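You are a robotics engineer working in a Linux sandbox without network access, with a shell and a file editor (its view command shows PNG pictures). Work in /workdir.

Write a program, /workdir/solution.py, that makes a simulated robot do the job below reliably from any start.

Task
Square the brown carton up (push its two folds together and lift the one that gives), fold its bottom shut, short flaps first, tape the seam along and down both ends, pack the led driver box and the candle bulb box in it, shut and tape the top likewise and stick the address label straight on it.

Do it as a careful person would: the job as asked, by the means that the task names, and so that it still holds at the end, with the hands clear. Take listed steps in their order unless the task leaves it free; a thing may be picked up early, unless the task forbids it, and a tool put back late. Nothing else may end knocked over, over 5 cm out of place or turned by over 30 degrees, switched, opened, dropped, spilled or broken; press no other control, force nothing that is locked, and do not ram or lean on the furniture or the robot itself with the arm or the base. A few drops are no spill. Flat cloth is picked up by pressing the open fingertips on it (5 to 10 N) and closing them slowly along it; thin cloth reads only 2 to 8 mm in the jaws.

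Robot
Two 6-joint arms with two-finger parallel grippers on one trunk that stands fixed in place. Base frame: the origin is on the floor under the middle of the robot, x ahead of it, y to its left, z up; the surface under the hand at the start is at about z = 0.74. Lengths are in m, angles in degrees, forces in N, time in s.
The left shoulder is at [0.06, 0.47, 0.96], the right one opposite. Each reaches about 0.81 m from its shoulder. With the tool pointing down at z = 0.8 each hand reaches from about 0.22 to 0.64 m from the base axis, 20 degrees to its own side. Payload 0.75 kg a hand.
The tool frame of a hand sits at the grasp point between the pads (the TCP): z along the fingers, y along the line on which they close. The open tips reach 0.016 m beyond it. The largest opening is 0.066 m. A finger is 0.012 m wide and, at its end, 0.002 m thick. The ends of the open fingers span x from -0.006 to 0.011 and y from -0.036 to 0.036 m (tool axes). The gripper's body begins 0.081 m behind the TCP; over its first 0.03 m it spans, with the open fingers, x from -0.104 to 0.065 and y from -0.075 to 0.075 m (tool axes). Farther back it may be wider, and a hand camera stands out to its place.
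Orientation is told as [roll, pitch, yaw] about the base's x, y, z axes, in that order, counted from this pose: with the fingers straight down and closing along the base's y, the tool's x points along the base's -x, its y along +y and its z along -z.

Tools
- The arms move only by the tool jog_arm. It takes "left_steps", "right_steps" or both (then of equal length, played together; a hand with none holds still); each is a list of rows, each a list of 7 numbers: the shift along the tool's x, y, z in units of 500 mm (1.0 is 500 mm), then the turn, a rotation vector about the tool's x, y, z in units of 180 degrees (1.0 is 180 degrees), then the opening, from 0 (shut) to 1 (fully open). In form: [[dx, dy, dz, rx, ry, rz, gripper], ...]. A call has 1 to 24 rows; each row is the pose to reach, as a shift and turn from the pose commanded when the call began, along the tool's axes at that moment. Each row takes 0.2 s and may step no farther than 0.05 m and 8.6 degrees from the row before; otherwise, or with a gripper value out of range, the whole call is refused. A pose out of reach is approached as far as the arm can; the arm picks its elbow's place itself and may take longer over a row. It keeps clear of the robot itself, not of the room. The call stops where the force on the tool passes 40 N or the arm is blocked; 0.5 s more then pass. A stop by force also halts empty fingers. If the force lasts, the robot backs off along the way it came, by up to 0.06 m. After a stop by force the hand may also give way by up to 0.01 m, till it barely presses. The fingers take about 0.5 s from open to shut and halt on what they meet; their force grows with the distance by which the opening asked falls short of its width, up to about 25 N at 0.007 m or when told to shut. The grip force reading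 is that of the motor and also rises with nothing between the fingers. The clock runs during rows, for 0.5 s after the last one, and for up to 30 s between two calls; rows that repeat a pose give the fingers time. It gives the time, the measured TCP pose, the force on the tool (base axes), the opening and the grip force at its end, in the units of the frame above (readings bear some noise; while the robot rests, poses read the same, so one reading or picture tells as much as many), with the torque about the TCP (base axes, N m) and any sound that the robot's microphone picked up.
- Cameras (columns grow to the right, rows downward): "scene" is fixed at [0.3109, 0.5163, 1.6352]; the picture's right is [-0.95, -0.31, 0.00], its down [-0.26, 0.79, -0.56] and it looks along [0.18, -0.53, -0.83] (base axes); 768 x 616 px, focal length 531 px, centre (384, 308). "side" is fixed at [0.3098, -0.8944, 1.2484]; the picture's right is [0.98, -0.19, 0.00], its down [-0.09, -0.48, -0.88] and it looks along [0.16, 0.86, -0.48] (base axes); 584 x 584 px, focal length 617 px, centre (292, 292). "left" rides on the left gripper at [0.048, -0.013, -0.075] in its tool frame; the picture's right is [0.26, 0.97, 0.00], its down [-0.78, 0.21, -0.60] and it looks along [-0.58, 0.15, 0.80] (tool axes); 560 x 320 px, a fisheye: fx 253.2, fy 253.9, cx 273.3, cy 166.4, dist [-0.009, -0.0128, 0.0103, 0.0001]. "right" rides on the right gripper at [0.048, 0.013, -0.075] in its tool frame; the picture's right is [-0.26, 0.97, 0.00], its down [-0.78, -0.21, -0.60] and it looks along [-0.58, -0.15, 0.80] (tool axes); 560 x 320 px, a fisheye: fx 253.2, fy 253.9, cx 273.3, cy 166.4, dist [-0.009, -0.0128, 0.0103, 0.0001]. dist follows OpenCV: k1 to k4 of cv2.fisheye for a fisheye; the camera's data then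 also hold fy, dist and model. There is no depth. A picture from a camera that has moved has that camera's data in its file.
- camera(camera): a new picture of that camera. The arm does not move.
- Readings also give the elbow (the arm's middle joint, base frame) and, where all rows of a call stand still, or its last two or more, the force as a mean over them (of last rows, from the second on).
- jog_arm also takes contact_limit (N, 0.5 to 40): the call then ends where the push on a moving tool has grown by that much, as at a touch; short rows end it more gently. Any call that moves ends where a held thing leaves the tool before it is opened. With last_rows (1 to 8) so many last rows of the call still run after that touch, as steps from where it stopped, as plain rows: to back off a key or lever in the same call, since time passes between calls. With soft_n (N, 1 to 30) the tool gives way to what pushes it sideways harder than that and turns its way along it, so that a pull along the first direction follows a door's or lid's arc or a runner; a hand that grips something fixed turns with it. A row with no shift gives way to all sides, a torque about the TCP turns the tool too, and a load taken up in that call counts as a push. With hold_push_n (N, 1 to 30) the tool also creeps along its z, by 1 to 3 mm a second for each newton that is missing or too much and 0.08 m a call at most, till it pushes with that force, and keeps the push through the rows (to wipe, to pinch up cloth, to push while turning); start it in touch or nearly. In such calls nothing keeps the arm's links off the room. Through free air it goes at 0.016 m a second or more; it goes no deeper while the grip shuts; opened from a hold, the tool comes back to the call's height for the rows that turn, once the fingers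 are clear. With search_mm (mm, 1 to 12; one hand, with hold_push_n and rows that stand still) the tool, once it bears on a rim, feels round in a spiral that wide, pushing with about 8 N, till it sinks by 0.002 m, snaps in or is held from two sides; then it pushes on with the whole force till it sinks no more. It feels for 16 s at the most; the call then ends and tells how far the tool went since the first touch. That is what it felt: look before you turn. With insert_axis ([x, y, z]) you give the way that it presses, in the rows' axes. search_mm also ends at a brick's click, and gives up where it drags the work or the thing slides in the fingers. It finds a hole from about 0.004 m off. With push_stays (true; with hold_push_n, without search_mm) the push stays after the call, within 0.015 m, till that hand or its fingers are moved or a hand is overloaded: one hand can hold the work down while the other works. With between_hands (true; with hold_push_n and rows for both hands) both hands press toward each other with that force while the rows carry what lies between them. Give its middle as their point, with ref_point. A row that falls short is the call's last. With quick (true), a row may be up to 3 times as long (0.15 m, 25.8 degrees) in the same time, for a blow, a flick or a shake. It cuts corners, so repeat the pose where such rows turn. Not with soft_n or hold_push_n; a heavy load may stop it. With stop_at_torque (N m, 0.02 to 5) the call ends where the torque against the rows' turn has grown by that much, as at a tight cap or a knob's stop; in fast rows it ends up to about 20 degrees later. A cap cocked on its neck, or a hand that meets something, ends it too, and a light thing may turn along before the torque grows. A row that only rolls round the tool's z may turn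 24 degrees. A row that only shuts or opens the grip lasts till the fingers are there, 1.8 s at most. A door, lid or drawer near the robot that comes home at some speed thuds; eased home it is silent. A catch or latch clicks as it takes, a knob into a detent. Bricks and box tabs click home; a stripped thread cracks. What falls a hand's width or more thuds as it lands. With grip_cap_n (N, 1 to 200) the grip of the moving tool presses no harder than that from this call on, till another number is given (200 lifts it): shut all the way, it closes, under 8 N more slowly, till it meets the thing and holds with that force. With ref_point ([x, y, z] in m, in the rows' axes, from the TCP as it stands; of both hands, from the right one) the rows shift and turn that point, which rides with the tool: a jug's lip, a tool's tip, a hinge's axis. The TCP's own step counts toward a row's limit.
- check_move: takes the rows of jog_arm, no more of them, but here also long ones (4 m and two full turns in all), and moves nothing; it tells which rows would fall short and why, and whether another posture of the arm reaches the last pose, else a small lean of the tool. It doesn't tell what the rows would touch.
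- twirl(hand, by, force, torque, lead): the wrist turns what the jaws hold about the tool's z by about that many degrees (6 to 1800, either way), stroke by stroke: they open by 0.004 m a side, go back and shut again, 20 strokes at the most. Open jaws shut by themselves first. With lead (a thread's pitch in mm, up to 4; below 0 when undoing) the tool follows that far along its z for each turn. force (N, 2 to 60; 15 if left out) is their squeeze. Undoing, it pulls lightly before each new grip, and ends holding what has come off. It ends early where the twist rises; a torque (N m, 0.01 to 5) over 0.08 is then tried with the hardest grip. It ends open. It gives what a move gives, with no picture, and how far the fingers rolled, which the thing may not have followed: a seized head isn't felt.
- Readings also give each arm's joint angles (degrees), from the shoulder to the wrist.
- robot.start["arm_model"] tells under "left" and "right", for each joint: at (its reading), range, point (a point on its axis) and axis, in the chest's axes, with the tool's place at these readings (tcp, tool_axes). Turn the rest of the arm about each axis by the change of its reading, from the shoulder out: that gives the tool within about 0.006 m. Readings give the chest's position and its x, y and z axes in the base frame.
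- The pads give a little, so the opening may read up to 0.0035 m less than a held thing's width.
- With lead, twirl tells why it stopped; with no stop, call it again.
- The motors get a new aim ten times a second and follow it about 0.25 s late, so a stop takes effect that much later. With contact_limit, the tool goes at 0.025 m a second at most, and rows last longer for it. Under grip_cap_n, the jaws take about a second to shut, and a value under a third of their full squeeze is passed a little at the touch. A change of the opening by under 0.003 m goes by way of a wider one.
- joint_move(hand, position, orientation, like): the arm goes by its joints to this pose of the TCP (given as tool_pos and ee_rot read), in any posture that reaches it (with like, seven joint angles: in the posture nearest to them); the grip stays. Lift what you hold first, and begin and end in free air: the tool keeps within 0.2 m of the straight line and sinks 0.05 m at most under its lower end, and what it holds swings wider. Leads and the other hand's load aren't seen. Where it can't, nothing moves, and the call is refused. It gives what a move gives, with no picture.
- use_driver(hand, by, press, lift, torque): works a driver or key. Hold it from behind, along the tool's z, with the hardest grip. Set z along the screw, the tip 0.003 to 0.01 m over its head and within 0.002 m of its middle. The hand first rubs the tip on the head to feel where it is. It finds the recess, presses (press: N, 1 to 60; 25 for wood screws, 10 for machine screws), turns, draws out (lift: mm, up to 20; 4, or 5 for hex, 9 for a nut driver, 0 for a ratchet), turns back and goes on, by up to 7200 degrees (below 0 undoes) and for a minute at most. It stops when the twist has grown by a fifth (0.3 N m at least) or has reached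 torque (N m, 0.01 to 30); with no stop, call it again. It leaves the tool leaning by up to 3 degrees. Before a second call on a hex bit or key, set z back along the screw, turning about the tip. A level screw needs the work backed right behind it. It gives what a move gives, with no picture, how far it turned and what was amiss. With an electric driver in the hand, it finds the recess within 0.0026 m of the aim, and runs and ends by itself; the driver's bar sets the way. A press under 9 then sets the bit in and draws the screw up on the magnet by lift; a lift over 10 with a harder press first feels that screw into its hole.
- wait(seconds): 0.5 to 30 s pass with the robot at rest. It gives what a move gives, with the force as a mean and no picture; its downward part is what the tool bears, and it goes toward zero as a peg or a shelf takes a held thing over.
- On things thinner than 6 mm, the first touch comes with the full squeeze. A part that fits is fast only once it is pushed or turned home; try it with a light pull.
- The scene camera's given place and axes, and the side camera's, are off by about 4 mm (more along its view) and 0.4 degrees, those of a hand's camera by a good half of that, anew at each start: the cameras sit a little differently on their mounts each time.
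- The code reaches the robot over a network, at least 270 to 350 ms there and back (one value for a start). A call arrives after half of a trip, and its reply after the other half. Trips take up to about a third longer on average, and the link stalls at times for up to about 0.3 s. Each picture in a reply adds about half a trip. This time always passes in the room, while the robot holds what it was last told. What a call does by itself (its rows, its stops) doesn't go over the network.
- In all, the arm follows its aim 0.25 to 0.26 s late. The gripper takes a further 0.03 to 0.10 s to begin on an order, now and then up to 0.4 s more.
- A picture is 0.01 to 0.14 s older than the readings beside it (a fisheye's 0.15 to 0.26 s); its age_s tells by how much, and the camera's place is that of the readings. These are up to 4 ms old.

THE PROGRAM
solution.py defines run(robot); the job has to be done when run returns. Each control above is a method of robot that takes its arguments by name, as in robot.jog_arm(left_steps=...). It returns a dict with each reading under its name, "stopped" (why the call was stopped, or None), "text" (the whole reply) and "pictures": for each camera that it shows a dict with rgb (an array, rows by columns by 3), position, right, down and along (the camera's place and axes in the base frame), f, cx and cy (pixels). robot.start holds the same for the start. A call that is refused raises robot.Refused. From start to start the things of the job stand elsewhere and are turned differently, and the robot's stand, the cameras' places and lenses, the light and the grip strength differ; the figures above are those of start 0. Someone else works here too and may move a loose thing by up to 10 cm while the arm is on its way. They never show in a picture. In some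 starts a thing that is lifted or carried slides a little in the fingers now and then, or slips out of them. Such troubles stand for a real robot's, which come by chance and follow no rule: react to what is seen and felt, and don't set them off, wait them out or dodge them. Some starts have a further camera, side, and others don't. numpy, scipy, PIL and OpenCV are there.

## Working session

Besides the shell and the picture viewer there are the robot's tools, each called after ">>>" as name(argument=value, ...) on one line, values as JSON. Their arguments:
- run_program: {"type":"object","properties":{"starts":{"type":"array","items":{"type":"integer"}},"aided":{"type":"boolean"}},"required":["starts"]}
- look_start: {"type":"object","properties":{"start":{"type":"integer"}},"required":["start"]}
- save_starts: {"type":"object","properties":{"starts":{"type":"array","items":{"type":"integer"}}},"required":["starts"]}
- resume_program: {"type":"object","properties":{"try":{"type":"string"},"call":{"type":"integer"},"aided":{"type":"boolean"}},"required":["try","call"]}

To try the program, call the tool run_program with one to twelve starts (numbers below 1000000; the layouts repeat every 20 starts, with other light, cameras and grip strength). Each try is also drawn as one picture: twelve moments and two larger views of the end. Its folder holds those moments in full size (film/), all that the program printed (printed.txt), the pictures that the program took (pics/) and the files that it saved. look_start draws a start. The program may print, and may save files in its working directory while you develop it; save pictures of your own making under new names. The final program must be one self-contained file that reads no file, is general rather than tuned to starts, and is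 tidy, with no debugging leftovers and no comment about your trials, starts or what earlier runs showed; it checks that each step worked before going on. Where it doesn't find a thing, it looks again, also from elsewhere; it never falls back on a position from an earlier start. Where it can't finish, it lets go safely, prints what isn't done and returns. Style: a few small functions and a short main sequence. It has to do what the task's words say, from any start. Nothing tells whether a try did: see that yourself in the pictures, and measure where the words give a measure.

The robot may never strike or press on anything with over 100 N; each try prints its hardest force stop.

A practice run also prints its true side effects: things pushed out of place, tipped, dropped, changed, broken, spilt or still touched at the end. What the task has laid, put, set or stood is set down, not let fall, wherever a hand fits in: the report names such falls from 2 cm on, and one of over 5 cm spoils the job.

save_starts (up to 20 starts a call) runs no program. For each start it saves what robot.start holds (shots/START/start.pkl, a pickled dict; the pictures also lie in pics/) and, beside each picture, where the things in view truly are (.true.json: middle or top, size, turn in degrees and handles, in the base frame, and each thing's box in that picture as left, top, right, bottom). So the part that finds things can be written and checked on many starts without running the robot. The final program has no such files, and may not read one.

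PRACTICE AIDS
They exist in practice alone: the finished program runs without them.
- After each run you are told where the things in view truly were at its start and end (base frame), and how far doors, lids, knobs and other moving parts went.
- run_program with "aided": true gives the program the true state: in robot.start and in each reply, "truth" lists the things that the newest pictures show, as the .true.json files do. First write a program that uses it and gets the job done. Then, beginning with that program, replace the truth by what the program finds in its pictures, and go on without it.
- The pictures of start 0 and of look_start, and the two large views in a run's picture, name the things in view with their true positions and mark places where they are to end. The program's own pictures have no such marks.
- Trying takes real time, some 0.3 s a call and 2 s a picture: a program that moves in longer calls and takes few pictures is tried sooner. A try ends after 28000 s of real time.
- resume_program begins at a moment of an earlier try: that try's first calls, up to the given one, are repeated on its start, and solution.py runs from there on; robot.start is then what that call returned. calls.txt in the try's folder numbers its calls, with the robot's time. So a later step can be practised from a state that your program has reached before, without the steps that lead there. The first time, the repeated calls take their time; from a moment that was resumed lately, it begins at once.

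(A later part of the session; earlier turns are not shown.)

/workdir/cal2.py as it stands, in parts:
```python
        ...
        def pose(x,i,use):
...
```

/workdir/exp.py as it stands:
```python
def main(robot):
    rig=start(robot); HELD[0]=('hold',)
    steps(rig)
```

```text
start 26: the program ran to its end; ended at 1590 s after 600 calls; force stops 0; side effects: none; picture: runs/088_start26/film.png
truly, at the start (base frame, m): brown carton middle [0.417, 0.242, 0.742], turned 19.0 degrees; led driver box middle [0.565, -0.047, 0.76], turned -178.0 degrees; brown carton inside top [0.431, 0.2, 0.813], turned 19.0 degrees; candle bulb box middle [0.393, -0.165, 0.76], turned -57.0 degrees; address label middle [0.565, -0.196, 0.815], turned -97.0 degrees; brown carton left wall middle [0.388, 0.232, 0.748], turned to 2.0 degrees (shut 90.0, open 0.0); brown carton left bottom flap middle [0.415, 0.154, 0.748], turned to 0.0 degrees (shut 90.0, open 0.0); brown carton front bottom flap middle [0.444, 0.16, 0.742], turned to 0.0 degrees (shut 90.0, open 0.0); yellow banana plug middle [0.519, -0.761, 0.746], turned 0.0 degrees; brown carton left top flap middle [0.362, 0.311, 0.748], turned to 0.0 degrees (shut 90.0, open 0.0); red patch lead middle [0.54, -0.623, 0.742]; brown carton front top flap middle [0.389, 0.324, 0.742], turned to 0.0 degrees (shut 90.0, open 0.0); yellow banana plug middle [0.561, -0.761, 0.746], turned 0.0 degrees; red banana plug middle [0.519, -0.511, 0.746], turned 0.0 degrees; blue banana plug middle [0.609, -0.621, 0.746], turned 0.0 degrees; red banana plug middle [0.561, -0.511, 0.746], turned 0.0 degrees
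truly, at the end (base frame, m): brown carton middle [0.378, 0.056, 0.792], turned -159.0 degrees; led driver box middle [0.394, 0.093, 0.767], turned -158.0 degrees; brown carton inside top [0.353, 0.123, 0.748], turned -159.0 degrees; candle bulb box middle [0.365, 0.159, 0.767], turned 20.0 degrees; address label middle [0.347, 0.117, 0.845], turned -70.0 degrees; brown carton back top flap middle [0.334, 0.155, 0.843], turned to 90.2 degrees (shut 90.0, open 0.0); brown carton back wall middle [0.322, 0.188, 0.792], turned to 92.8 degrees (shut 90.0, open 0.0); red banana plug middle [0.519, -0.511, 0.746], turned 0.0 degrees; brown carton left top flap middle [0.413, 0.144, 0.839], turned to 89.9 degrees (shut 90.0, open 0.0); red banana plug middle [0.561, -0.511, 0.746], turned 0.0 degrees; brown carton right top flap middle [0.287, 0.1, 0.835], turned to 96.9 degrees (shut 90.0, open 0.0); brown carton left wall middle [0.445, 0.158, 0.792], turned to 87.2 degrees (shut 90.0, open 0.0); brown carton front top flap middle [0.366, 0.089, 0.843], turned to 90.3 degrees (shut 90.0, open 0.0); red patch lead middle [0.54, -0.623, 0.742]; brown carton back bottom flap middle [0.334, 0.155, 0.742], turned to 90.0 degrees (shut 90.0, open 0.0)
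truly, parts that move: brown carton left wall turns from 90 (shut) to 0 (open) degrees: 2 at the start, 2 to 135 on the way, 87.2 at the end; brown carton left bottom flap turns from 90 (shut) to 0 (open) degrees: 0 at the start, 0 to 172 on the way, 89.8 at the end; brown carton front bottom flap turns from 90 (shut) to 0 (open) degrees: 0 at the start, -7.3 to 90.9 on the way, 90 at the end; brown carton left top flap turns from 90 (shut) to 0 (open) degrees: 0 at the start, 0 to 100.7 on the way, 89.9 at the end; brown carton front top flap turns from 90 (shut) to 0 (open) degrees: 0 at the start, -67.4 to 90.4 on the way, 90.3 at the end; brown carton back top flap turns from 90 (shut) to 0 (open) degrees: 0 at the start, -69.3 to 90.5 on the way, 90.2 at the end; brown carton right top flap turns from 90 (shut) to 0 (open) degrees: -0 at the start, -0 to 172 on the way, 96.9 at the end; brown carton back wall turns from 90 (shut) to 0 (open) degrees: 178 at the start, 45 to 178 on the way, 92.8 at the end

start 28: the program ran to its end; ended at 1397 s after 542 calls; force stops 0; side effects: none; picture: runs/088_start28/film.png
truly, at the start (base frame, m): brown carton middle [0.472, 0.078, 0.742], turned -101.0 degrees; led driver box middle [0.332, -0.424, 0.76], turned 95.0 degrees; brown carton inside top [0.428, 0.086, 0.813], turned -101.0 degrees; candle bulb box middle [0.425, -0.349, 0.76], turned 80.0 degrees; address label middle [0.576, -0.324, 0.815], turned -79.0 degrees; brown carton front bottom flap middle [0.387, 0.094, 0.742], turned to 0.0 degrees (shut 90.0, open 0.0); brown carton back bottom flap middle [0.36, -0.043, 0.751], turned to 0.0 degrees (shut 90.0, open 0.0); brown carton left bottom flap middle [0.396, 0.123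, 0.748], turned to 0.0 degrees (shut 90.0, open 0.0); brown carton right bottom flap middle [0.358, -0.073, 0.744], turned to -0.0 degrees (shut 90.0, open 0.0); brown carton back wall middle [0.445, -0.059, 0.751], turned to 178.0 degrees (shut 90.0, open 0.0); brown carton left wall middle [0.477, 0.107, 0.748], turned to 2.0 degrees (shut 90.0, open 0.0); brown carton right wall middle [0.439, -0.089, 0.744], turned to 2.0 degrees (shut 90.0, open 0.0); label feeder middle [0.601, -0.319, 0.777], turned -79.0 degrees; brown carton left top flap middle [0.558, 0.092, 0.748], turned to 0.0 degrees (shut 90.0, open 0.0); brown carton front top flap middle [0.556, 0.061, 0.742], turned to 0.0 degrees (shut 90.0, open 0.0); brown carton back top flap middle [0.53, -0.076, 0.751], turned to 0.0 degrees (shut 90.0, open 0.0)
truly, at the end (base frame, m): brown carton middle [0.377, 0.057, 0.792], turned -159.0 degrees; led driver box middle [0.387, 0.094, 0.767], turned -157.0 degrees; brown carton inside top [0.351, 0.124, 0.748], turned -159.0 degrees; candle bulb box middle [0.362, 0.161, 0.767], turned -159.0 degrees; address label middle [0.344, 0.115, 0.845], turned -69.0 degrees; brown carton back top flap middle [0.333, 0.156, 0.843], turned to 90.2 degrees (shut 90.0, open 0.0); brown carton back wall middle [0.32, 0.189, 0.792], turned to 92.8 degrees (shut 90.0, open 0.0); brown carton left top flap middle [0.411, 0.145, 0.839], turned to 89.9 degrees (shut 90.0, open 0.0); brown carton right top flap middle [0.286, 0.101, 0.837], turned to 92.6 degrees (shut 90.0, open 0.0); brown carton left wall middle [0.444, 0.159, 0.792], turned to 87.2 degrees (shut 90.0, open 0.0); brown carton front top flap middle [0.364, 0.09, 0.843], turned to 90.3 degrees (shut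 90.0, open 0.0); brown carton back bottom flap middle [0.333, 0.156, 0.742], turned to 90.0 degrees (shut 90.0, open 0.0); red banana plug middle [0.519, -0.661, 0.746], turned 0.0 degrees; label feeder middle [0.601, -0.319, 0.777], turned -79.0 degrees
truly, parts that move: brown carton front bottom flap turns from 90 (shut) to 0 (open) degrees: 0 at the start, -0.6 to 91 on the way, 90 at the end; brown carton back bottom flap turns from 90 (shut) to 0 (open) degrees: 0 at the start, 0 to 91 on the way, 90 at the end; brown carton left bottom flap turns from 90 (shut) to 0 (open) degrees: 0 at the start, 0 to 172 on the way, 89.8 at the end; brown carton right bottom flap turns from 90 (shut) to 0 (open) degrees: -0 at the start, -0 to 172 on the way, 89.7 at the end; brown carton back wall turns from 90 (shut) to 0 (open) degrees: 178 at the start, 45 to 178 on the way, 92.8 at the end; brown carton left wall turns from 90 (shut) to 0 (open) degrees: 2 at the start, 2 to 135 on the way, 87.2 at the end; brown carton right wall turns from 90 (shut) to 0 (open) degrees: 2 at the start, 2 to 135 on the way, 87.2 at the end; brown carton left top flap turns from 90 (shut) to 0 (open) degrees: 0 at the start, 0 to 98.8 on the way, 89.9 at the end

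start 29: the program ran to its end; ended at 1838 s after 706 calls; force stops 0; side effects: none; picture: runs/088_start29/film.png
truly, at the start (base frame, m): led driver box middle [0.503, -0.119, 0.76], turned 82.0 degrees; brown carton inside top [0.493, 0.16, 0.813], turned 144.0 degrees; candle bulb box middle [0.388, -0.267, 0.76], turned 112.0 degrees; address label middle [0.607, -0.171, 0.815], turned -110.0 degrees; brown carton back top flap middle [0.303, 0.136, 0.751], turned to 0.0 degrees (shut 90.0, open 0.0); brown carton right top flap middle [0.281, 0.157, 0.744], turned to -0.0 degrees (shut 90.0, open 0.0); brown carton front top flap middle [0.416, 0.054, 0.742], turned to 0.0 degrees (shut 90.0, open 0.0); brown carton back wall middle [0.353, 0.206, 0.751], turned to 178.0 degrees (shut 90.0, open 0.0); brown carton left top flap middle [0.443, 0.04, 0.748], turned to 0.0 degrees (shut 90.0, open 0.0); brown carton right wall middle [0.329, 0.224, 0.744], turned to 2.0 degrees (shut 90.0, open 0.0); brown carton left wall middle [0.491, 0.107, 0.748], turned to 2.0 degrees (shut 90.0, open 0.0); brown carton back bottom flap middle [0.404, 0.276, 0.751], turned to 0.0 degrees (shut 90.0, open 0.0); brown carton right bottom flap middle [0.377, 0.291, 0.744], turned to -0.0 degrees (shut 90.0, open 0.0); brown carton front bottom flap middle [0.517, 0.194, 0.742], turned to 0.0 degrees (shut 90.0, open 0.0); brown carton left bottom flap middle [0.539, 0.173, 0.748], turned to 0.0 degrees (shut 90.0, open 0.0); label feeder middle [0.631, -0.18, 0.777], turned -110.0 degrees
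truly, at the end (base frame, m): brown carton middle [0.371, 0.053, 0.792], turned -160.0 degrees; led driver box middle [0.387, 0.093, 0.767], turned -156.0 degrees; brown carton inside top [0.346, 0.12, 0.748], turned -160.0 degrees; candle bulb box middle [0.363, 0.16, 0.767], turned -157.0 degrees; address label middle [0.345, 0.116, 0.845], turned -68.0 degrees; brown carton back top flap middle [0.334, 0.154, 0.843], turned to 90.2 degrees (shut 90.0, open 0.0); brown carton back wall middle [0.322, 0.188, 0.792], turned to 90.0 degrees (shut 90.0, open 0.0); brown carton left top flap middle [0.408, 0.143, 0.839], turned to 89.9 degrees (shut 90.0, open 0.0); red banana plug middle [0.519, -0.56, 0.746], turned 0.0 degrees; brown carton right top flap middle [0.284, 0.098, 0.839], turned to 89.9 degrees (shut 90.0, open 0.0); brown carton left wall middle [0.442, 0.155, 0.792], turned to 90.0 degrees (shut 90.0, open 0.0); red banana plug middle [0.561, -0.56, 0.746], turned 0.0 degrees; brown carton front top flap middle [0.358, 0.086, 0.843], turned to 90.2 degrees (shut 90.0, open 0.0); brown carton back bottom flap middle [0.334, 0.154, 0.742], turned to 90.0 degrees (shut 90.0, open 0.0); brown carton left bottom flap middle [0.408, 0.143, 0.746], turned to 89.8 degrees (shut 90.0, open 0.0)
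truly, parts that move: brown carton back top flap turns from 90 (shut) to 0 (open) degrees: 0 at the start, -71.3 to 90.4 on the way, 90.2 at the end; brown carton right top flap turns from 90 (shut) to 0 (open) degrees: -0 at the start, -0 to 150.8 on the way, 89.9 at the end; brown carton front top flap turns from 90 (shut) to 0 (open) degrees: 0 at the start, -67.1 to 90.4 on the way, 90.2 at the end; brown carton back wall turns from 90 (shut) to 0 (open) degrees: 178 at the start, 45 to 178 on the way, 90 at the end; brown carton left top flap turns from 90 (shut) to 0 (open) degrees: 0 at the start, 0 to 98.1 on the way, 89.9 at the end; brown carton right wall turns from 90 (shut) to 0 (open) degrees: 2 at the start, 2 to 135 on the way, 90 at the end; brown carton left wall turns from 90 (shut) to 0 (open) degrees: 2 at the start, 2 to 135 on the way, 90 at the end; brown carton back bottom flap turns from 90 (shut) to 0 (open) degrees: 0 at the start, 0 to 91 on the way, 90 at the end

start 30: the program ran to its end; ended at 1543 s after 589 calls; force stops 0; side effects: none; picture: runs/088_start30/film.png
truly, at the start (base frame, m): brown carton middle [0.378, 0.083, 0.742], turned 9.0 degrees; led driver box middle [0.314, -0.302, 0.76], turned 55.0 degrees; brown carton inside top [0.385, 0.039, 0.813], turned 9.0 degrees; candle bulb box middle [0.453, -0.313, 0.76], turned 69.0 degrees; address label middle [0.622, -0.304, 0.815], turned -84.0 degrees; brown carton left wall middle [0.348, 0.078, 0.748], turned to 2.0 degrees (shut 90.0, open 0.0); brown carton left bottom flap middle [0.362, -0.003, 0.748], turned to 0.0 degrees (shut 90.0, open 0.0); brown carton left top flap middle [0.335, 0.16, 0.748], turned to 0.0 degrees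 (shut 90.0, open 0.0); brown carton front bottom flap middle [0.392, -0.002, 0.742], turned to 0.0 degrees (shut 90.0, open 0.0); brown carton front top flap middle [0.364, 0.168, 0.742], turned to 0.0 degrees (shut 90.0, open 0.0); brown carton back wall middle [0.516, 0.106, 0.751], turned to 178.0 degrees (shut 90.0, open 0.0); brown carton back bottom flap middle [0.53, 0.021, 0.751], turned to 0.0 degrees (shut 90.0, open 0.0); brown carton back top flap middle [0.502, 0.191, 0.751], turned to 0.0 degrees (shut 90.0, open 0.0); label feeder middle [0.648, -0.301, 0.777], turned -84.0 degrees; red banana plug middle [0.519, -0.611, 0.746], turned 0.0 degrees; brown carton right bottom flap middle [0.559, 0.03, 0.744], turned to -0.0 degrees (shut 90.0, open 0.0)
truly, at the end (base frame, m): brown carton middle [0.378, 0.056, 0.792], turned -159.0 degrees; led driver box middle [0.392, 0.093, 0.767], turned -158.0 degrees; brown carton inside top [0.353, 0.123, 0.748], turned -159.0 degrees; candle bulb box middle [0.363, 0.16, 0.767], turned -159.0 degrees; address label middle [0.353, 0.121, 0.845], turned -69.0 degrees; brown carton back top flap middle [0.334, 0.154, 0.843], turned to 90.2 degrees (shut 90.0, open 0.0); brown carton back wall middle [0.321, 0.188, 0.792], turned to 92.8 degrees (shut 90.0, open 0.0); brown carton left top flap middle [0.412, 0.144, 0.839], turned to 89.9 degrees (shut 90.0, open 0.0); red banana plug middle [0.519, -0.611, 0.746], turned 0.0 degrees; brown carton right top flap middle [0.287, 0.1, 0.837], turned to 94.1 degrees (shut 90.0, open 0.0); brown carton left wall middle [0.445, 0.158, 0.792], turned to 87.2 degrees (shut 90.0, open 0.0); brown carton front top flap middle [0.365, 0.089, 0.843], turned to 90.3 degrees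 (shut 90.0, open 0.0); brown carton back bottom flap middle [0.334, 0.154, 0.742], turned to 90.0 degrees (shut 90.0, open 0.0); red banana plug middle [0.561, -0.611, 0.746], turned 0.0 degrees
truly, parts that move: brown carton left wall turns from 90 (shut) to 0 (open) degrees: 2 at the start, 2 to 135 on the way, 87.2 at the end; brown carton left bottom flap turns from 90 (shut) to 0 (open) degrees: 0 at the start, 0 to 172 on the way, 89.9 at the end; brown carton left top flap turns from 90 (shut) to 0 (open) degrees: 0 at the start, 0 to 97.7 on the way, 89.9 at the end; brown carton front bottom flap turns from 90 (shut) to 0 (open) degrees: 0 at the start, -7.9 to 91 on the way, 90 at the end; brown carton front top flap turns from 90 (shut) to 0 (open) degrees: 0 at the start, -71.8 to 90.4 on the way, 90.3 at the end; brown carton back wall turns from 90 (shut) to 0 (open) degrees: 178 at the start, 45 to 178 on the way, 92.8 at the end; brown carton back bottom flap turns from 90 (shut) to 0 (open) degrees: 0 at the start, 0 to 91 on the way, 90 at the end; brown carton back top flap turns from 90 (shut) to 0 (open) degrees: 0 at the start, -70.2 to 90.5 on the way, 90.2 at the end

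start 31: the program ran to its end; ended at 1401 s after 549 calls; force stops 0; side effects: none; picture: runs/088_start31/film.png
truly, at the start (base frame, m): brown carton middle [0.398, 0.082, 0.742], turned -70.0 degrees; led driver box middle [0.337, -0.233, 0.76], turned -67.0 degrees; brown carton inside top [0.357, 0.066, 0.813], turned -70.0 degrees; candle bulb box middle [0.471, -0.287, 0.76], turned 94.0 degrees; address label middle [0.602, -0.194, 0.815], turned -62.0 degrees; brown carton left bottom flap middle [0.311, 0.081, 0.748], turned to 0.0 degrees (shut 90.0, open 0.0); brown carton left wall middle [0.388, 0.11, 0.748], turned to 2.0 degrees (shut 90.0, open 0.0); brown carton front bottom flap middle [0.317, 0.052, 0.742], turned to 0.0 degrees (shut 90.0, open 0.0); brown carton left top flap middle [0.465, 0.139, 0.748], turned to 0.0 degrees (shut 90.0, open 0.0); brown carton front top flap middle [0.479, 0.112, 0.742], turned to 0.0 degrees (shut 90.0, open 0.0); brown carton back bottom flap middle [0.366, -0.079, 0.751], turned to 0.0 degrees (shut 90.0, open 0.0); brown carton back wall middle [0.447, -0.049, 0.751], turned to 178.0 degrees (shut 90.0, open 0.0); brown carton back top flap middle [0.528, -0.019, 0.751], turned to 0.0 degrees (shut 90.0, open 0.0); label feeder middle [0.625, -0.182, 0.777], turned -62.0 degrees
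truly, at the end (base frame, m): brown carton middle [0.379, 0.055, 0.792], turned -160.0 degrees; led driver box middle [0.389, 0.092, 0.767], turned 23.0 degrees; brown carton inside top [0.354, 0.122, 0.748], turned -160.0 degrees; candle bulb box middle [0.363, 0.16, 0.767], turned -160.0 degrees; address label middle [0.347, 0.117, 0.845], turned -69.0 degrees; brown carton back top flap middle [0.335, 0.154, 0.843], turned to 90.2 degrees (shut 90.0, open 0.0); brown carton back wall middle [0.323, 0.187, 0.792], turned to 92.8 degrees (shut 90.0, open 0.0); red banana plug middle [0.519, -0.56, 0.746], turned 0.0 degrees; brown carton left top flap middle [0.413, 0.142, 0.839], turned to 90.0 degrees (shut 90.0, open 0.0); brown carton right top flap middle [0.288, 0.099, 0.836], turned to 94.3 degrees (shut 90.0, open 0.0); red banana plug middle [0.561, -0.56, 0.746], turned 0.0 degrees; brown carton left wall middle [0.446, 0.156, 0.792], turned to 87.2 degrees (shut 90.0, open 0.0); brown carton front top flap middle [0.366, 0.088, 0.843], turned to 90.3 degrees (shut 90.0, open 0.0); brown carton back bottom flap middle [0.335, 0.154, 0.742], turned to 90.0 degrees (shut 90.0, open 0.0); red patch lead middle [0.54, -0.673, 0.742]
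truly, parts that move: brown carton left bottom flap turns from 90 (shut) to 0 (open) degrees: 0 at the start, 0 to 172 on the way, 89.8 at the end; brown carton left wall turns from 90 (shut) to 0 (open) degrees: 2 at the start, 2 to 135 on the way, 87.2 at the end; brown carton front bottom flap turns from 90 (shut) to 0 (open) degrees: 0 at the start, -6.4 to 91 on the way, 90 at the end; brown carton left top flap turns from 90 (shut) to 0 (open) degrees: 0 at the start, 0 to 98.9 on the way, 90 at the end; brown carton front top flap turns from 90 (shut) to 0 (open) degrees: 0 at the start, -68.7 to 90.4 on the way, 90.3 at the end; brown carton back bottom flap turns from 90 (shut) to 0 (open) degrees: 0 at the start, 0 to 91 on the way, 90 at the end; brown carton back wall turns from 90 (shut) to 0 (open) degrees: 178 at the start, 45 to 178 on the way, 92.8 at the end; brown carton back top flap turns from 90 (shut) to 0 (open) degrees: 0 at the start, -72.7 to 90.5 on the way, 90.2 at the end

start 32: the program ran to its end; ended at 1914 s after 707 calls; force stops 0; side effects: none; picture: runs/088_start32/film.png
truly, at the start (base frame, m): brown carton middle [0.481, 0.231, 0.742], turned 110.0 degrees; led driver box middle [0.354, -0.21, 0.76], turned 61.0 degrees; brown carton inside top [0.523, 0.247, 0.813], turned 110.0 degrees; candle bulb box middle [0.464, -0.198, 0.76], turned -86.0 degrees; address label middle [0.663, -0.159, 0.815], turned -88.0 degrees; brown carton left top flap middle [0.414, 0.174, 0.748], turned to 0.0 degrees (shut 90.0, open 0.0); brown carton front top flap middle [0.4, 0.201, 0.742], turned to 0.0 degrees (shut 90.0, open 0.0); brown carton back top flap middle [0.352, 0.332, 0.751], turned to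 0.0 degrees (shut 90.0, open 0.0); brown carton left wall middle [0.492, 0.203, 0.748], turned to 2.0 degrees (shut 90.0, open 0.0); brown carton right top flap middle [0.345, 0.362, 0.744], turned to -0.0 degrees (shut 90.0, open 0.0); brown carton back wall middle [0.432, 0.362, 0.751], turned to 178.0 degrees (shut 90.0, open 0.0); brown carton right wall middle [0.422, 0.391, 0.744], turned to 2.0 degrees (shut 90.0, open 0.0); brown carton left bottom flap middle [0.569, 0.232, 0.748], turned to 0.0 degrees (shut 90.0, open 0.0); brown carton front bottom flap middle [0.562, 0.261, 0.742], turned to 0.0 degrees (shut 90.0, open 0.0); brown carton back bottom flap middle [0.513, 0.392, 0.751], turned to 0.0 degrees (shut 90.0, open 0.0); brown carton right bottom flap middle [0.499, 0.419, 0.744], turned to -0.0 degrees (shut 90.0, open 0.0)
truly, at the end (base frame, m): brown carton middle [0.416, 0.054, 0.792], turned -159.0 degrees; led driver box middle [0.431, 0.097, 0.767], turned -156.0 degrees; brown carton inside top [0.391, 0.121, 0.748], turned -159.0 degrees; candle bulb box middle [0.402, 0.161, 0.767], turned 23.0 degrees; address label middle [0.39, 0.117, 0.845], turned -70.0 degrees; brown carton back top flap middle [0.372, 0.153, 0.843], turned to 90.3 degrees (shut 90.0, open 0.0); brown carton back wall middle [0.36, 0.186, 0.792], turned to 92.8 degrees (shut 90.0, open 0.0); brown carton left top flap middle [0.451, 0.142, 0.839], turned to 89.9 degrees (shut 90.0, open 0.0); brown carton right top flap middle [0.325, 0.098, 0.836], turned to 94.6 degrees (shut 90.0, open 0.0); red banana plug middle [0.569, -0.511, 0.746], turned 0.0 degrees; brown carton front top flap middle [0.404, 0.087, 0.843], turned to 90.3 degrees (shut 90.0, open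 0.0); brown carton left wall middle [0.483, 0.156, 0.792], turned to 87.2 degrees (shut 90.0, open 0.0); brown carton back bottom flap middle [0.372, 0.153, 0.742], turned to 90.0 degrees (shut 90.0, open 0.0); red banana plug middle [0.611, -0.511, 0.746], turned 0.0 degrees; brown carton right wall middle [0.293, 0.084, 0.792], turned to 87.2 degrees (shut 90.0, open 0.0)
truly, parts that move: brown carton left top flap turns from 90 (shut) to 0 (open) degrees: 0 at the start, 0 to 99.8 on the way, 89.9 at the end; brown carton front top flap turns from 90 (shut) to 0 (open) degrees: 0 at the start, -70.9 to 90.4 on the way, 90.3 at the end; brown carton back top flap turns from 90 (shut) to 0 (open) degrees: 0 at the start, -60.5 to 90.5 on the way, 90.3 at the end; brown carton left wall turns from 90 (shut) to 0 (open) degrees: 2 at the start, 2 to 135 on the way, 87.2 at the end; brown carton right top flap turns from 90 (shut) to 0 (open) degrees: -0 at the start, -0 to 172 on the way, 94.6 at the end; brown carton back wall turns from 90 (shut) to 0 (open) degrees: 178 at the start, 45 to 178 on the way, 92.8 at the end; brown carton right wall turns from 90 (shut) to 0 (open) degrees: 2 at the start, 2 to 135 on the way, 87.2 at the end; brown carton left bottom flap turns from 90 (shut) to 0 (open) degrees: 0 at the start, 0 to 172 on the way, 89.8 at the end

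start 33: the program ran to its end; ended at 1453 s after 558 calls; force stops 0; side effects: none; picture: runs/088_start33/film.png
truly, at the start (base frame, m): brown carton middle [0.392, 0.216, 0.742], turned -41.0 degrees; led driver box middle [0.36, -0.221, 0.76], turned -166.0 degrees; brown carton inside top [0.363, 0.182, 0.813], turned -41.0 degrees; candle bulb box middle [0.378, -0.093, 0.76], turned -17.0 degrees; address label middle [0.559, -0.155, 0.815], turned -116.0 degrees; brown carton left wall middle [0.369, 0.235, 0.748], turned to 2.0 degrees (shut 90.0, open 0.0); brown carton left top flap middle [0.423, 0.298, 0.748], turned to 0.0 degrees (shut 90.0, open 0.0); brown carton front top flap middle [0.448, 0.281, 0.742], turned to 0.0 degrees (shut 90.0, open 0.0); brown carton back wall middle [0.498, 0.125, 0.751], turned to 178.0 degrees (shut 90.0, open 0.0); brown carton left bottom flap middle [0.316, 0.173, 0.748], turned to 0.0 degrees (shut 90.0, open 0.0); brown carton back top flap middle [0.555, 0.19, 0.751], turned to 0.0 degrees (shut 90.0, open 0.0); brown carton front bottom flap middle [0.336, 0.15, 0.742], turned to 0.0 degrees (shut 90.0, open 0.0); brown carton back bottom flap middle [0.442, 0.059, 0.751], turned to 0.0 degrees (shut 90.0, open 0.0); label feeder middle [0.583, -0.166, 0.777], turned -116.0 degrees
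truly, at the end (base frame, m): brown carton middle [0.377, 0.058, 0.792], turned -160.0 degrees; led driver box middle [0.394, 0.094, 0.767], turned 20.0 degrees; brown carton inside top [0.353, 0.126, 0.748], turned -160.0 degrees; candle bulb box middle [0.365, 0.161, 0.767], turned 20.0 degrees; address label middle [0.347, 0.121, 0.845], turned -67.0 degrees; brown carton back top flap middle [0.335, 0.158, 0.843], turned to 90.2 degrees (shut 90.0, open 0.0); brown carton back wall middle [0.323, 0.191, 0.792], turned to 92.8 degrees (shut 90.0, open 0.0); red banana plug middle [0.519, -0.51, 0.746], turned 0.0 degrees; brown carton left top flap middle [0.413, 0.146, 0.839], turned to 89.9 degrees (shut 90.0, open 0.0); red banana plug middle [0.561, -0.51, 0.746], turned 0.0 degrees; brown carton right top flap middle [0.287, 0.104, 0.837], turned to 92.8 degrees (shut 90.0, open 0.0); brown carton left wall middle [0.446, 0.159, 0.792], turned to 87.2 degrees (shut 90.0, open 0.0); brown carton front top flap middle [0.365, 0.092, 0.843], turned to 90.2 degrees (shut 90.0, open 0.0); red patch lead middle [0.54, -0.623, 0.742]; brown carton back bottom flap middle [0.335, 0.158, 0.742], turned to 90.0 degrees (shut 90.0, open 0.0)
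truly, parts that move: brown carton left wall turns from 90 (shut) to 0 (open) degrees: 2 at the start, 2 to 135 on the way, 87.2 at the end; brown carton left top flap turns from 90 (shut) to 0 (open) degrees: 0 at the start, 0 to 98.8 on the way, 89.9 at the end; brown carton front top flap turns from 90 (shut) to 0 (open) degrees: 0 at the start, -67.8 to 90.4 on the way, 90.2 at the end; brown carton back wall turns from 90 (shut) to 0 (open) degrees: 178 at the start, 45 to 178 on the way, 92.8 at the end; brown carton left bottom flap turns from 90 (shut) to 0 (open) degrees: 0 at the start, 0 to 172 on the way, 89.8 at the end; brown carton back top flap turns from 90 (shut) to 0 (open) degrees: 0 at the start, -68.5 to 90.4 on the way, 90.2 at the end; brown carton front bottom flap turns from 90 (shut) to 0 (open) degrees: 0 at the start, -8 to 90.9 on the way, 90 at the end; brown carton back bottom flap turns from 90 (shut) to 0 (open) degrees: 0 at the start, 0 to 90.8 on the way, 90 at the end

start 34: the program ran to its end; ended at 1602 s after 626 calls; force stops 0; side effects: none; picture: runs/088_start34/film.png
truly, at the start (base frame, m): brown carton middle [0.448, 0.275, 0.742], turned 64.0 degrees; led driver box middle [0.426, 0.082, 0.76], turned -173.0 degrees; brown carton inside top [0.489, 0.256, 0.813], turned 64.0 degrees; candle bulb box middle [0.4, -0.139, 0.76], turned -80.0 degrees; address label middle [0.571, -0.113, 0.815], turned -95.0 degrees; brown carton left top flap middle [0.361, 0.284, 0.748], turned to 0.0 degrees (shut 90.0, open 0.0); brown carton front top flap middle [0.371, 0.313, 0.742], turned to 0.0 degrees (shut 90.0, open 0.0); brown carton left wall middle [0.435, 0.248, 0.748], turned to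 2.0 degrees (shut 90.0, open 0.0); brown carton back top flap middle [0.431, 0.439, 0.751], turned to 0.0 degrees (shut 90.0, open 0.0); brown carton back wall middle [0.509, 0.401, 0.751], turned to 178.0 degrees (shut 90.0, open 0.0); brown carton right top flap middle [0.448, 0.464, 0.744], turned to -0.0 degrees (shut 90.0, open 0.0); brown carton left bottom flap middle [0.51, 0.212, 0.748], turned to 0.0 degrees (shut 90.0, open 0.0); brown carton front bottom flap middle [0.526, 0.238, 0.742], turned to 0.0 degrees (shut 90.0, open 0.0); brown carton right wall middle [0.522, 0.429, 0.744], turned to 2.0 degrees (shut 90.0, open 0.0); brown carton back bottom flap middle [0.587, 0.364, 0.751], turned to 0.0 degrees (shut 90.0, open 0.0); label feeder middle [0.597, -0.115, 0.777], turned -95.0 degrees
truly, at the end (base frame, m): brown carton middle [0.329, -0.056, 0.792], turned 164.0 degrees; led driver box middle [0.365, -0.031, 0.767], turned 165.0 degrees; brown carton inside top [0.349, 0.013, 0.748], turned 164.0 degrees; candle bulb box middle [0.382, 0.039, 0.767], turned -17.0 degrees; address label middle [0.571, -0.113, 0.815], turned -95.0 degrees; brown carton back top flap middle [0.354, 0.057, 0.864], turned to 53.1 degrees (shut 90.0, open 0.0); brown carton front top flap middle [0.336, -0.028, 0.865], turned to 52.8 degrees (shut 90.0, open 0.0); brown carton right top flap middle [0.282, 0.034, 0.837], turned to 93.4 degrees (shut 90.0, open 0.0); brown carton right wall middle [0.248, 0.043, 0.792], turned to 87.2 degrees (shut 90.0, open 0.0); brown carton left top flap middle [0.409, -0.006, 0.84], turned to 88.7 degrees (shut 90.0, open 0.0); brown carton back wall middle [0.362, 0.084, 0.792], turned to 92.8 degrees (shut 90.0, open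 0.0); brown carton left wall middle [0.443, -0.014, 0.792], turned to 87.2 degrees (shut 90.0, open 0.0); brown carton back bottom flap middle [0.352, 0.05, 0.742], turned to 90.1 degrees (shut 90.0, open 0.0); label feeder middle [0.597, -0.115, 0.777], turned -95.0 degrees; brown carton left bottom flap middle [0.409, -0.006, 0.746], turned to 89.9 degrees (shut 90.0, open 0.0); red banana plug middle [0.511, -0.461, 0.746], turned 0.0 degrees
truly, parts that move: brown carton left top flap turns from 90 (shut) to 0 (open) degrees: 0 at the start, 0 to 100.7 on the way, 88.7 at the end; brown carton front top flap turns from 90 (shut) to 0 (open) degrees: 0 at the start, -68.8 to 90.4 on the way, 52.8 at the end; brown carton left wall turns from 90 (shut) to 0 (open) degrees: 2 at the start, 2 to 135 on the way, 87.2 at the end; brown carton back top flap turns from 90 (shut) to 0 (open) degrees: 0 at the start, -68 to 90.4 on the way, 53.1 at the end; brown carton back wall turns from 90 (shut) to 0 (open) degrees: 178 at the start, 45 to 178 on the way, 92.8 at the end; brown carton right top flap turns from 90 (shut) to 0 (open) degrees: -0 at the start, -0 to 172 on the way, 93.4 at the end; brown carton left bottom flap turns from 90 (shut) to 0 (open) degrees: 0 at the start, 0 to 172 on the way, 89.9 at the end; brown carton front bottom flap turns from 90 (shut) to 0 (open) degrees: 0 at the start, -8 to 90.9 on the way, 90.1 at the end

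start 38: the program ran to its end; ended at 1499 s after 569 calls; force stops 0; side effects: none; picture: runs/088_start38/film.png
truly, at the start (base frame, m): brown carton middle [0.45, 0.244, 0.742], turned -7.0 degrees; led driver box middle [0.357, -0.017, 0.76], turned 88.0 degrees; brown carton inside top [0.444, 0.2, 0.813], turned -7.0 degrees; candle bulb box middle [0.353, -0.181, 0.76], turned 110.0 degrees; address label middle [0.556, -0.091, 0.815], turned -66.0 degrees; brown carton left wall middle [0.42, 0.248, 0.748], turned to 2.0 degrees (shut 90.0, open 0.0); brown carton left bottom flap middle [0.41, 0.166, 0.748], turned to 0.0 degrees (shut 90.0, open 0.0); brown carton front bottom flap middle [0.439, 0.159, 0.742], turned to 0.0 degrees (shut 90.0, open 0.0); brown carton left top flap middle [0.43, 0.33, 0.748], turned to 0.0 degrees (shut 90.0, open 0.0); brown carton front top flap middle [0.46, 0.33, 0.742], turned to 0.0 degrees (shut 90.0, open 0.0); brown carton back wall middle [0.589, 0.227, 0.751], turned to 178.0 degrees (shut 90.0, open 0.0); brown carton back bottom flap middle [0.578, 0.142, 0.751], turned to 0.0 degrees (shut 90.0, open 0.0); label feeder middle [0.58, -0.08, 0.777], turned -66.0 degrees; brown carton back top flap middle [0.599, 0.313, 0.751], turned to 0.0 degrees (shut 90.0, open 0.0); brown carton right bottom flap middle [0.609, 0.142, 0.744], turned to -0.0 degrees (shut 90.0, open 0.0)
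truly, at the end (base frame, m): brown carton middle [0.378, 0.055, 0.792], turned -160.0 degrees; led driver box middle [0.393, 0.095, 0.767], turned -158.0 degrees; brown carton inside top [0.353, 0.123, 0.748], turned -160.0 degrees; candle bulb box middle [0.364, 0.161, 0.767], turned -160.0 degrees; address label middle [0.347, 0.118, 0.845], turned -71.0 degrees; brown carton back top flap middle [0.335, 0.155, 0.843], turned to 90.2 degrees (shut 90.0, open 0.0); brown carton back wall middle [0.323, 0.188, 0.792], turned to 92.8 degrees (shut 90.0, open 0.0); red banana plug middle [0.519, -0.46, 0.746], turned 0.0 degrees; brown carton left top flap middle [0.413, 0.143, 0.839], turned to 89.9 degrees (shut 90.0, open 0.0); red banana plug middle [0.561, -0.46, 0.746], turned 0.0 degrees; red patch lead middle [0.54, -0.573, 0.742]; brown carton right top flap middle [0.288, 0.101, 0.837], turned to 94.0 degrees (shut 90.0, open 0.0); brown carton left wall middle [0.446, 0.157, 0.792], turned to 87.2 degrees (shut 90.0, open 0.0); brown carton front top flap middle [0.366, 0.089, 0.843], turned to 90.3 degrees (shut 90.0, open 0.0); brown carton back bottom flap middle [0.335, 0.155, 0.742], turned to 90.0 degrees (shut 90.0, open 0.0)
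truly, parts that move: brown carton left wall turns from 90 (shut) to 0 (open) degrees: 2 at the start, 2 to 135 on the way, 87.2 at the end; brown carton left bottom flap turns from 90 (shut) to 0 (open) degrees: 0 at the start, 0 to 172 on the way, 89.8 at the end; brown carton front bottom flap turns from 90 (shut) to 0 (open) degrees: 0 at the start, -7.8 to 90.9 on the way, 90 at the end; brown carton left top flap turns from 90 (shut) to 0 (open) degrees: 0 at the start, 0 to 99.7 on the way, 89.9 at the end; brown carton front top flap turns from 90 (shut) to 0 (open) degrees: 0 at the start, -71 to 90.4 on the way, 90.3 at the end; brown carton back wall turns from 90 (shut) to 0 (open) degrees: 178 at the start, 45 to 178 on the way, 92.8 at the end; brown carton back bottom flap turns from 90 (shut) to 0 (open) degrees: 0 at the start, 0 to 90.8 on the way, 90 at the end; brown carton back top flap turns from 90 (shut) to 0 (open) degrees: 0 at the start, -71 to 90.5 on the way, 90.2 at the end
```

```bash
cd /workdir; cat > ev.sh <<'E'
#!/bin/bash
# ev.sh run : troubles per start
for d in runs/$1_start*; do echo "--- ${d##*start}: $(grep -E 'DONE|FAILED' $d/log.txt | tr '\n' ' ')"; awk '/== /{s=$3; n=$1} /^[a-z].*: |STOPPED|flaps \(|Error|out of reach/{print s" "last" "$0} /^\[/{last=$1}' $d/log.txt | sed 's/the commanded pose.*//; s/approached as far as the arm can: //; s/the arm can.t take that pose from this posture; //; s/  */ /g' | cut -c1-140 | head -${2:-14}; done
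E
chmod +x ev.sh; ./ev.sh 088
```

```text
--- 22: DONE t=1493 
--- 24: FAILED tape the bottom 
8 [361] tape the bottom: some of the tape is missing
8 [462] tape the bottom: some of the tape is missing
8 [560] tape the bottom: some of the tape is missing
8 [662] tape the bottom: some of the tape is missing
--- 25: DONE t=1759 
15 [518] tape the top: some of the tape is missing
15 [534] flaps (90, 90) not (95, 48)
--- 26: DONE t=1590 
12 [373] pack the candle bulb box: the candle bulb box has moved
12 [383] pack the candle bulb box: the candle bulb box is not in the carton
--- 28: DONE t=1396 
9 [273] >> 283 right hand out of reach, row 1 (row 1: the arm would meet the robot's body; short by 0.02 m and 3.0 degrees)
9 [273] turn the carton over: the right hand fell short
13 [370] >> 375 left hand out of reach, row 3 (row 3: joint 4 at its end (1 is at the shoulder); short by 0.008 m and 3.0 degrees)
13 [370] >> 380 left hand out of reach, row 17 (row 17: short by 0.003 m and 3.0 degrees)
14 [399] >> 403 right hand out of reach, row 5 (row 5: the arm would meet the robot's body; short by 0.006 m and 0.0 degrees)
15 [407] >> 408 right hand out of reach, row 8 (row 8: short by 0.009 m and 2.0 degrees)
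--- 29: DONE t=1838 
5 [205] square it up and stand it bottom up: the carton is not between the hands
5 [240] square it up and stand it bottom up: the carton is not to be seen as it should be
12 [445] pack the candle bulb box: the candle bulb box has moved
12 [455] pack the candle bulb box: the candle bulb box is not in the carton
13 [501] >> 506 left hand out of reach, row 2 (row 2: joint 4 at its end (1 is at the shoulder); short by 0.008 m and 3.0 degrees)
13 [501] fold the top flaps: the near short flap is not pinched
13 [501] >> 515 left hand out of reach, row 1 (row 1: short by 0.006 m and 2.0 degrees)
13 [519] flaps (100, 0) not (95, 48)
13 [519] fold the top flaps: the flaps do not stand as they should
13 [528] flaps (50, 0) not (0, -35)
13 [537] flaps (100, 0) not (0, 0)
13 [537] >> 542 left hand out of reach, row 2 (row 2: joint 4 at its end (1 is at the shoulder); short by 0.008 m and 4.0 degrees)
13 [537] >> 547 left hand out of reach, row 19 (row 19: short by 0.005 m and 5.0 degrees)
15 [573] >> 574 right hand out of reach, row 8 (row 8: short by 0.006 m and 1.0 degrees)
--- 30: DONE t=1543 
2 [70] STOPPED 71 jog_arm stopped in row 6 (right hand): the force on the tool changed by as much as was asked; 
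2 [70] make room at the candle bulb box: stopped in row 6 (right hand): the force on the tool changed by as much as was asked; 
8 [314] flaps (95, 48) not (90, 90)
--- 31: DONE t=1401 
9 [293] >> 302 right hand out of reach, row 4 (row 4: the arm would meet the robot's body; short by 0.008 m and 1.0 degrees)
14 [410] >> 414 right hand out of reach, row 5 (row 5: the arm would meet the robot's body; short by 0.009 m and 0.0 degrees)
15 [418] >> 419 right hand out of reach, row 9 (row 9: short by 0.006 m and 1.0 degrees)
--- 32: DONE t=1914 
5 [225] square it up and stand it bottom up: the carton is not between the hands
5 [262] square it up and stand it bottom up: the carton is not to be seen as it should be
17 [642] stick the label on: the jaws caught the feeder
17 [657] stick the label on: the label is not on the carton
--- 33: DONE t=1453 
--- 34: FAILED tape the top 
1 [49] STOPPED 52 jog_arm stopped in row 5 (right hand): the held thing left the tool; 
1 [49] make room at the led driver box: stopped in row 5 (right hand): the held thing left the tool; 
15 [500] STOPPED 504 jog_arm stopped in row 3 (right hand): the held thing left the tool; 
15 [500] tape the top: stopped in row 3 (right hand): the held thing left the tool; 
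15 [500] tape the top: the tape gun is not back in its place
15 [542] tape the top: the tape gun is not to be seen as it should be
15 [542] tape the top: the tape gun is not back in its place
15 [578] tape the top: the tape gun is not to be seen as it should be
15 [578] tape the top: the tape gun is not back in its place
15 [614] tape the top: the tape gun is not to be seen as it should be
15 [614] tape the top: the tape gun is not back in its place
--- 38: DONE t=1499 
9 [302] >> 311 right hand out of reach, row 2 (row 2: the arm would meet the robot's body; short by 0.006 m and 0.0 degrees)
9 [302] >> 312 right hand out of reach, row 1 (row 1: the arm would meet the robot's body; short by 0.022 m and 3.0 degrees)
9 [302] turn the carton over: the right hand fell short
14 [426] >> 430 right hand out of reach, row 5 (row 5: the arm would meet the robot's body; short by 0.014 m and 0.0 degrees)
15 [434] >> 435 right hand out of reach, row 9 (row 9: short by 0.007 m and 1.0 degrees)
```

```bash
cd /workdir && ls && wc -l src/*.py && cat solution.py && ls runs | tail -15
```

```text
CAL.pkl
LAY.pkl
TR.pkl
__pycache__
an1.py
an10.py
an11.py
an12.py
an13.py
an14.py
an15.py
an16.py
an2.py
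an20.py
an21.py
an2g.py
an3.py
an30.py
an31.py
an4.py
an5.py
an6.py
an7.py
an8.py
an9.py
cal1.py
cal2.py
crop.py
crop3d.py
data.py
dev.py
dry.py
ed.py
ev.sh
exp.py
js.py
last.sh
lg.sh
lib.py
mont.py
old_b_stub.py
old_d_tape.py
pic.py
pics
pv.py
rec.py
rec2.py
ro.py
runs
sh.py
shots
solution.py
src
src_087
start0
t.py
t1.py
t2.py
t3.py
t4.py
t5.py
t6.py
t7.py
t8.py
t9.py
tab.py
tl.sh
tp.py
tp2.py
v
vis.py
  383 src/a_core.py
  192 src/b1_vision.py
   79 src/b2_things.py
  143 src/b3_look.py
  252 src/c_carton.py
  247 src/d_tape.py
  205 src/e_pack.py
   66 src/f_label.py
   72 src/g_main.py
 1639 total
import sys; sys.path.insert(0,'/workdir')
from dev import *
def run(robot):
    try:
        exec(open('/workdir/exp.py').read(),globals()); main(robot)
    except Exception: print(traceback.format_exc()[-900:])
087_start18
087_start3
087_start7
088_start22
088_start24
088_start25
088_start26
088_start28
088_start29
088_start30
088_start31
088_start32
088_start33
088_start34
088_start38
```

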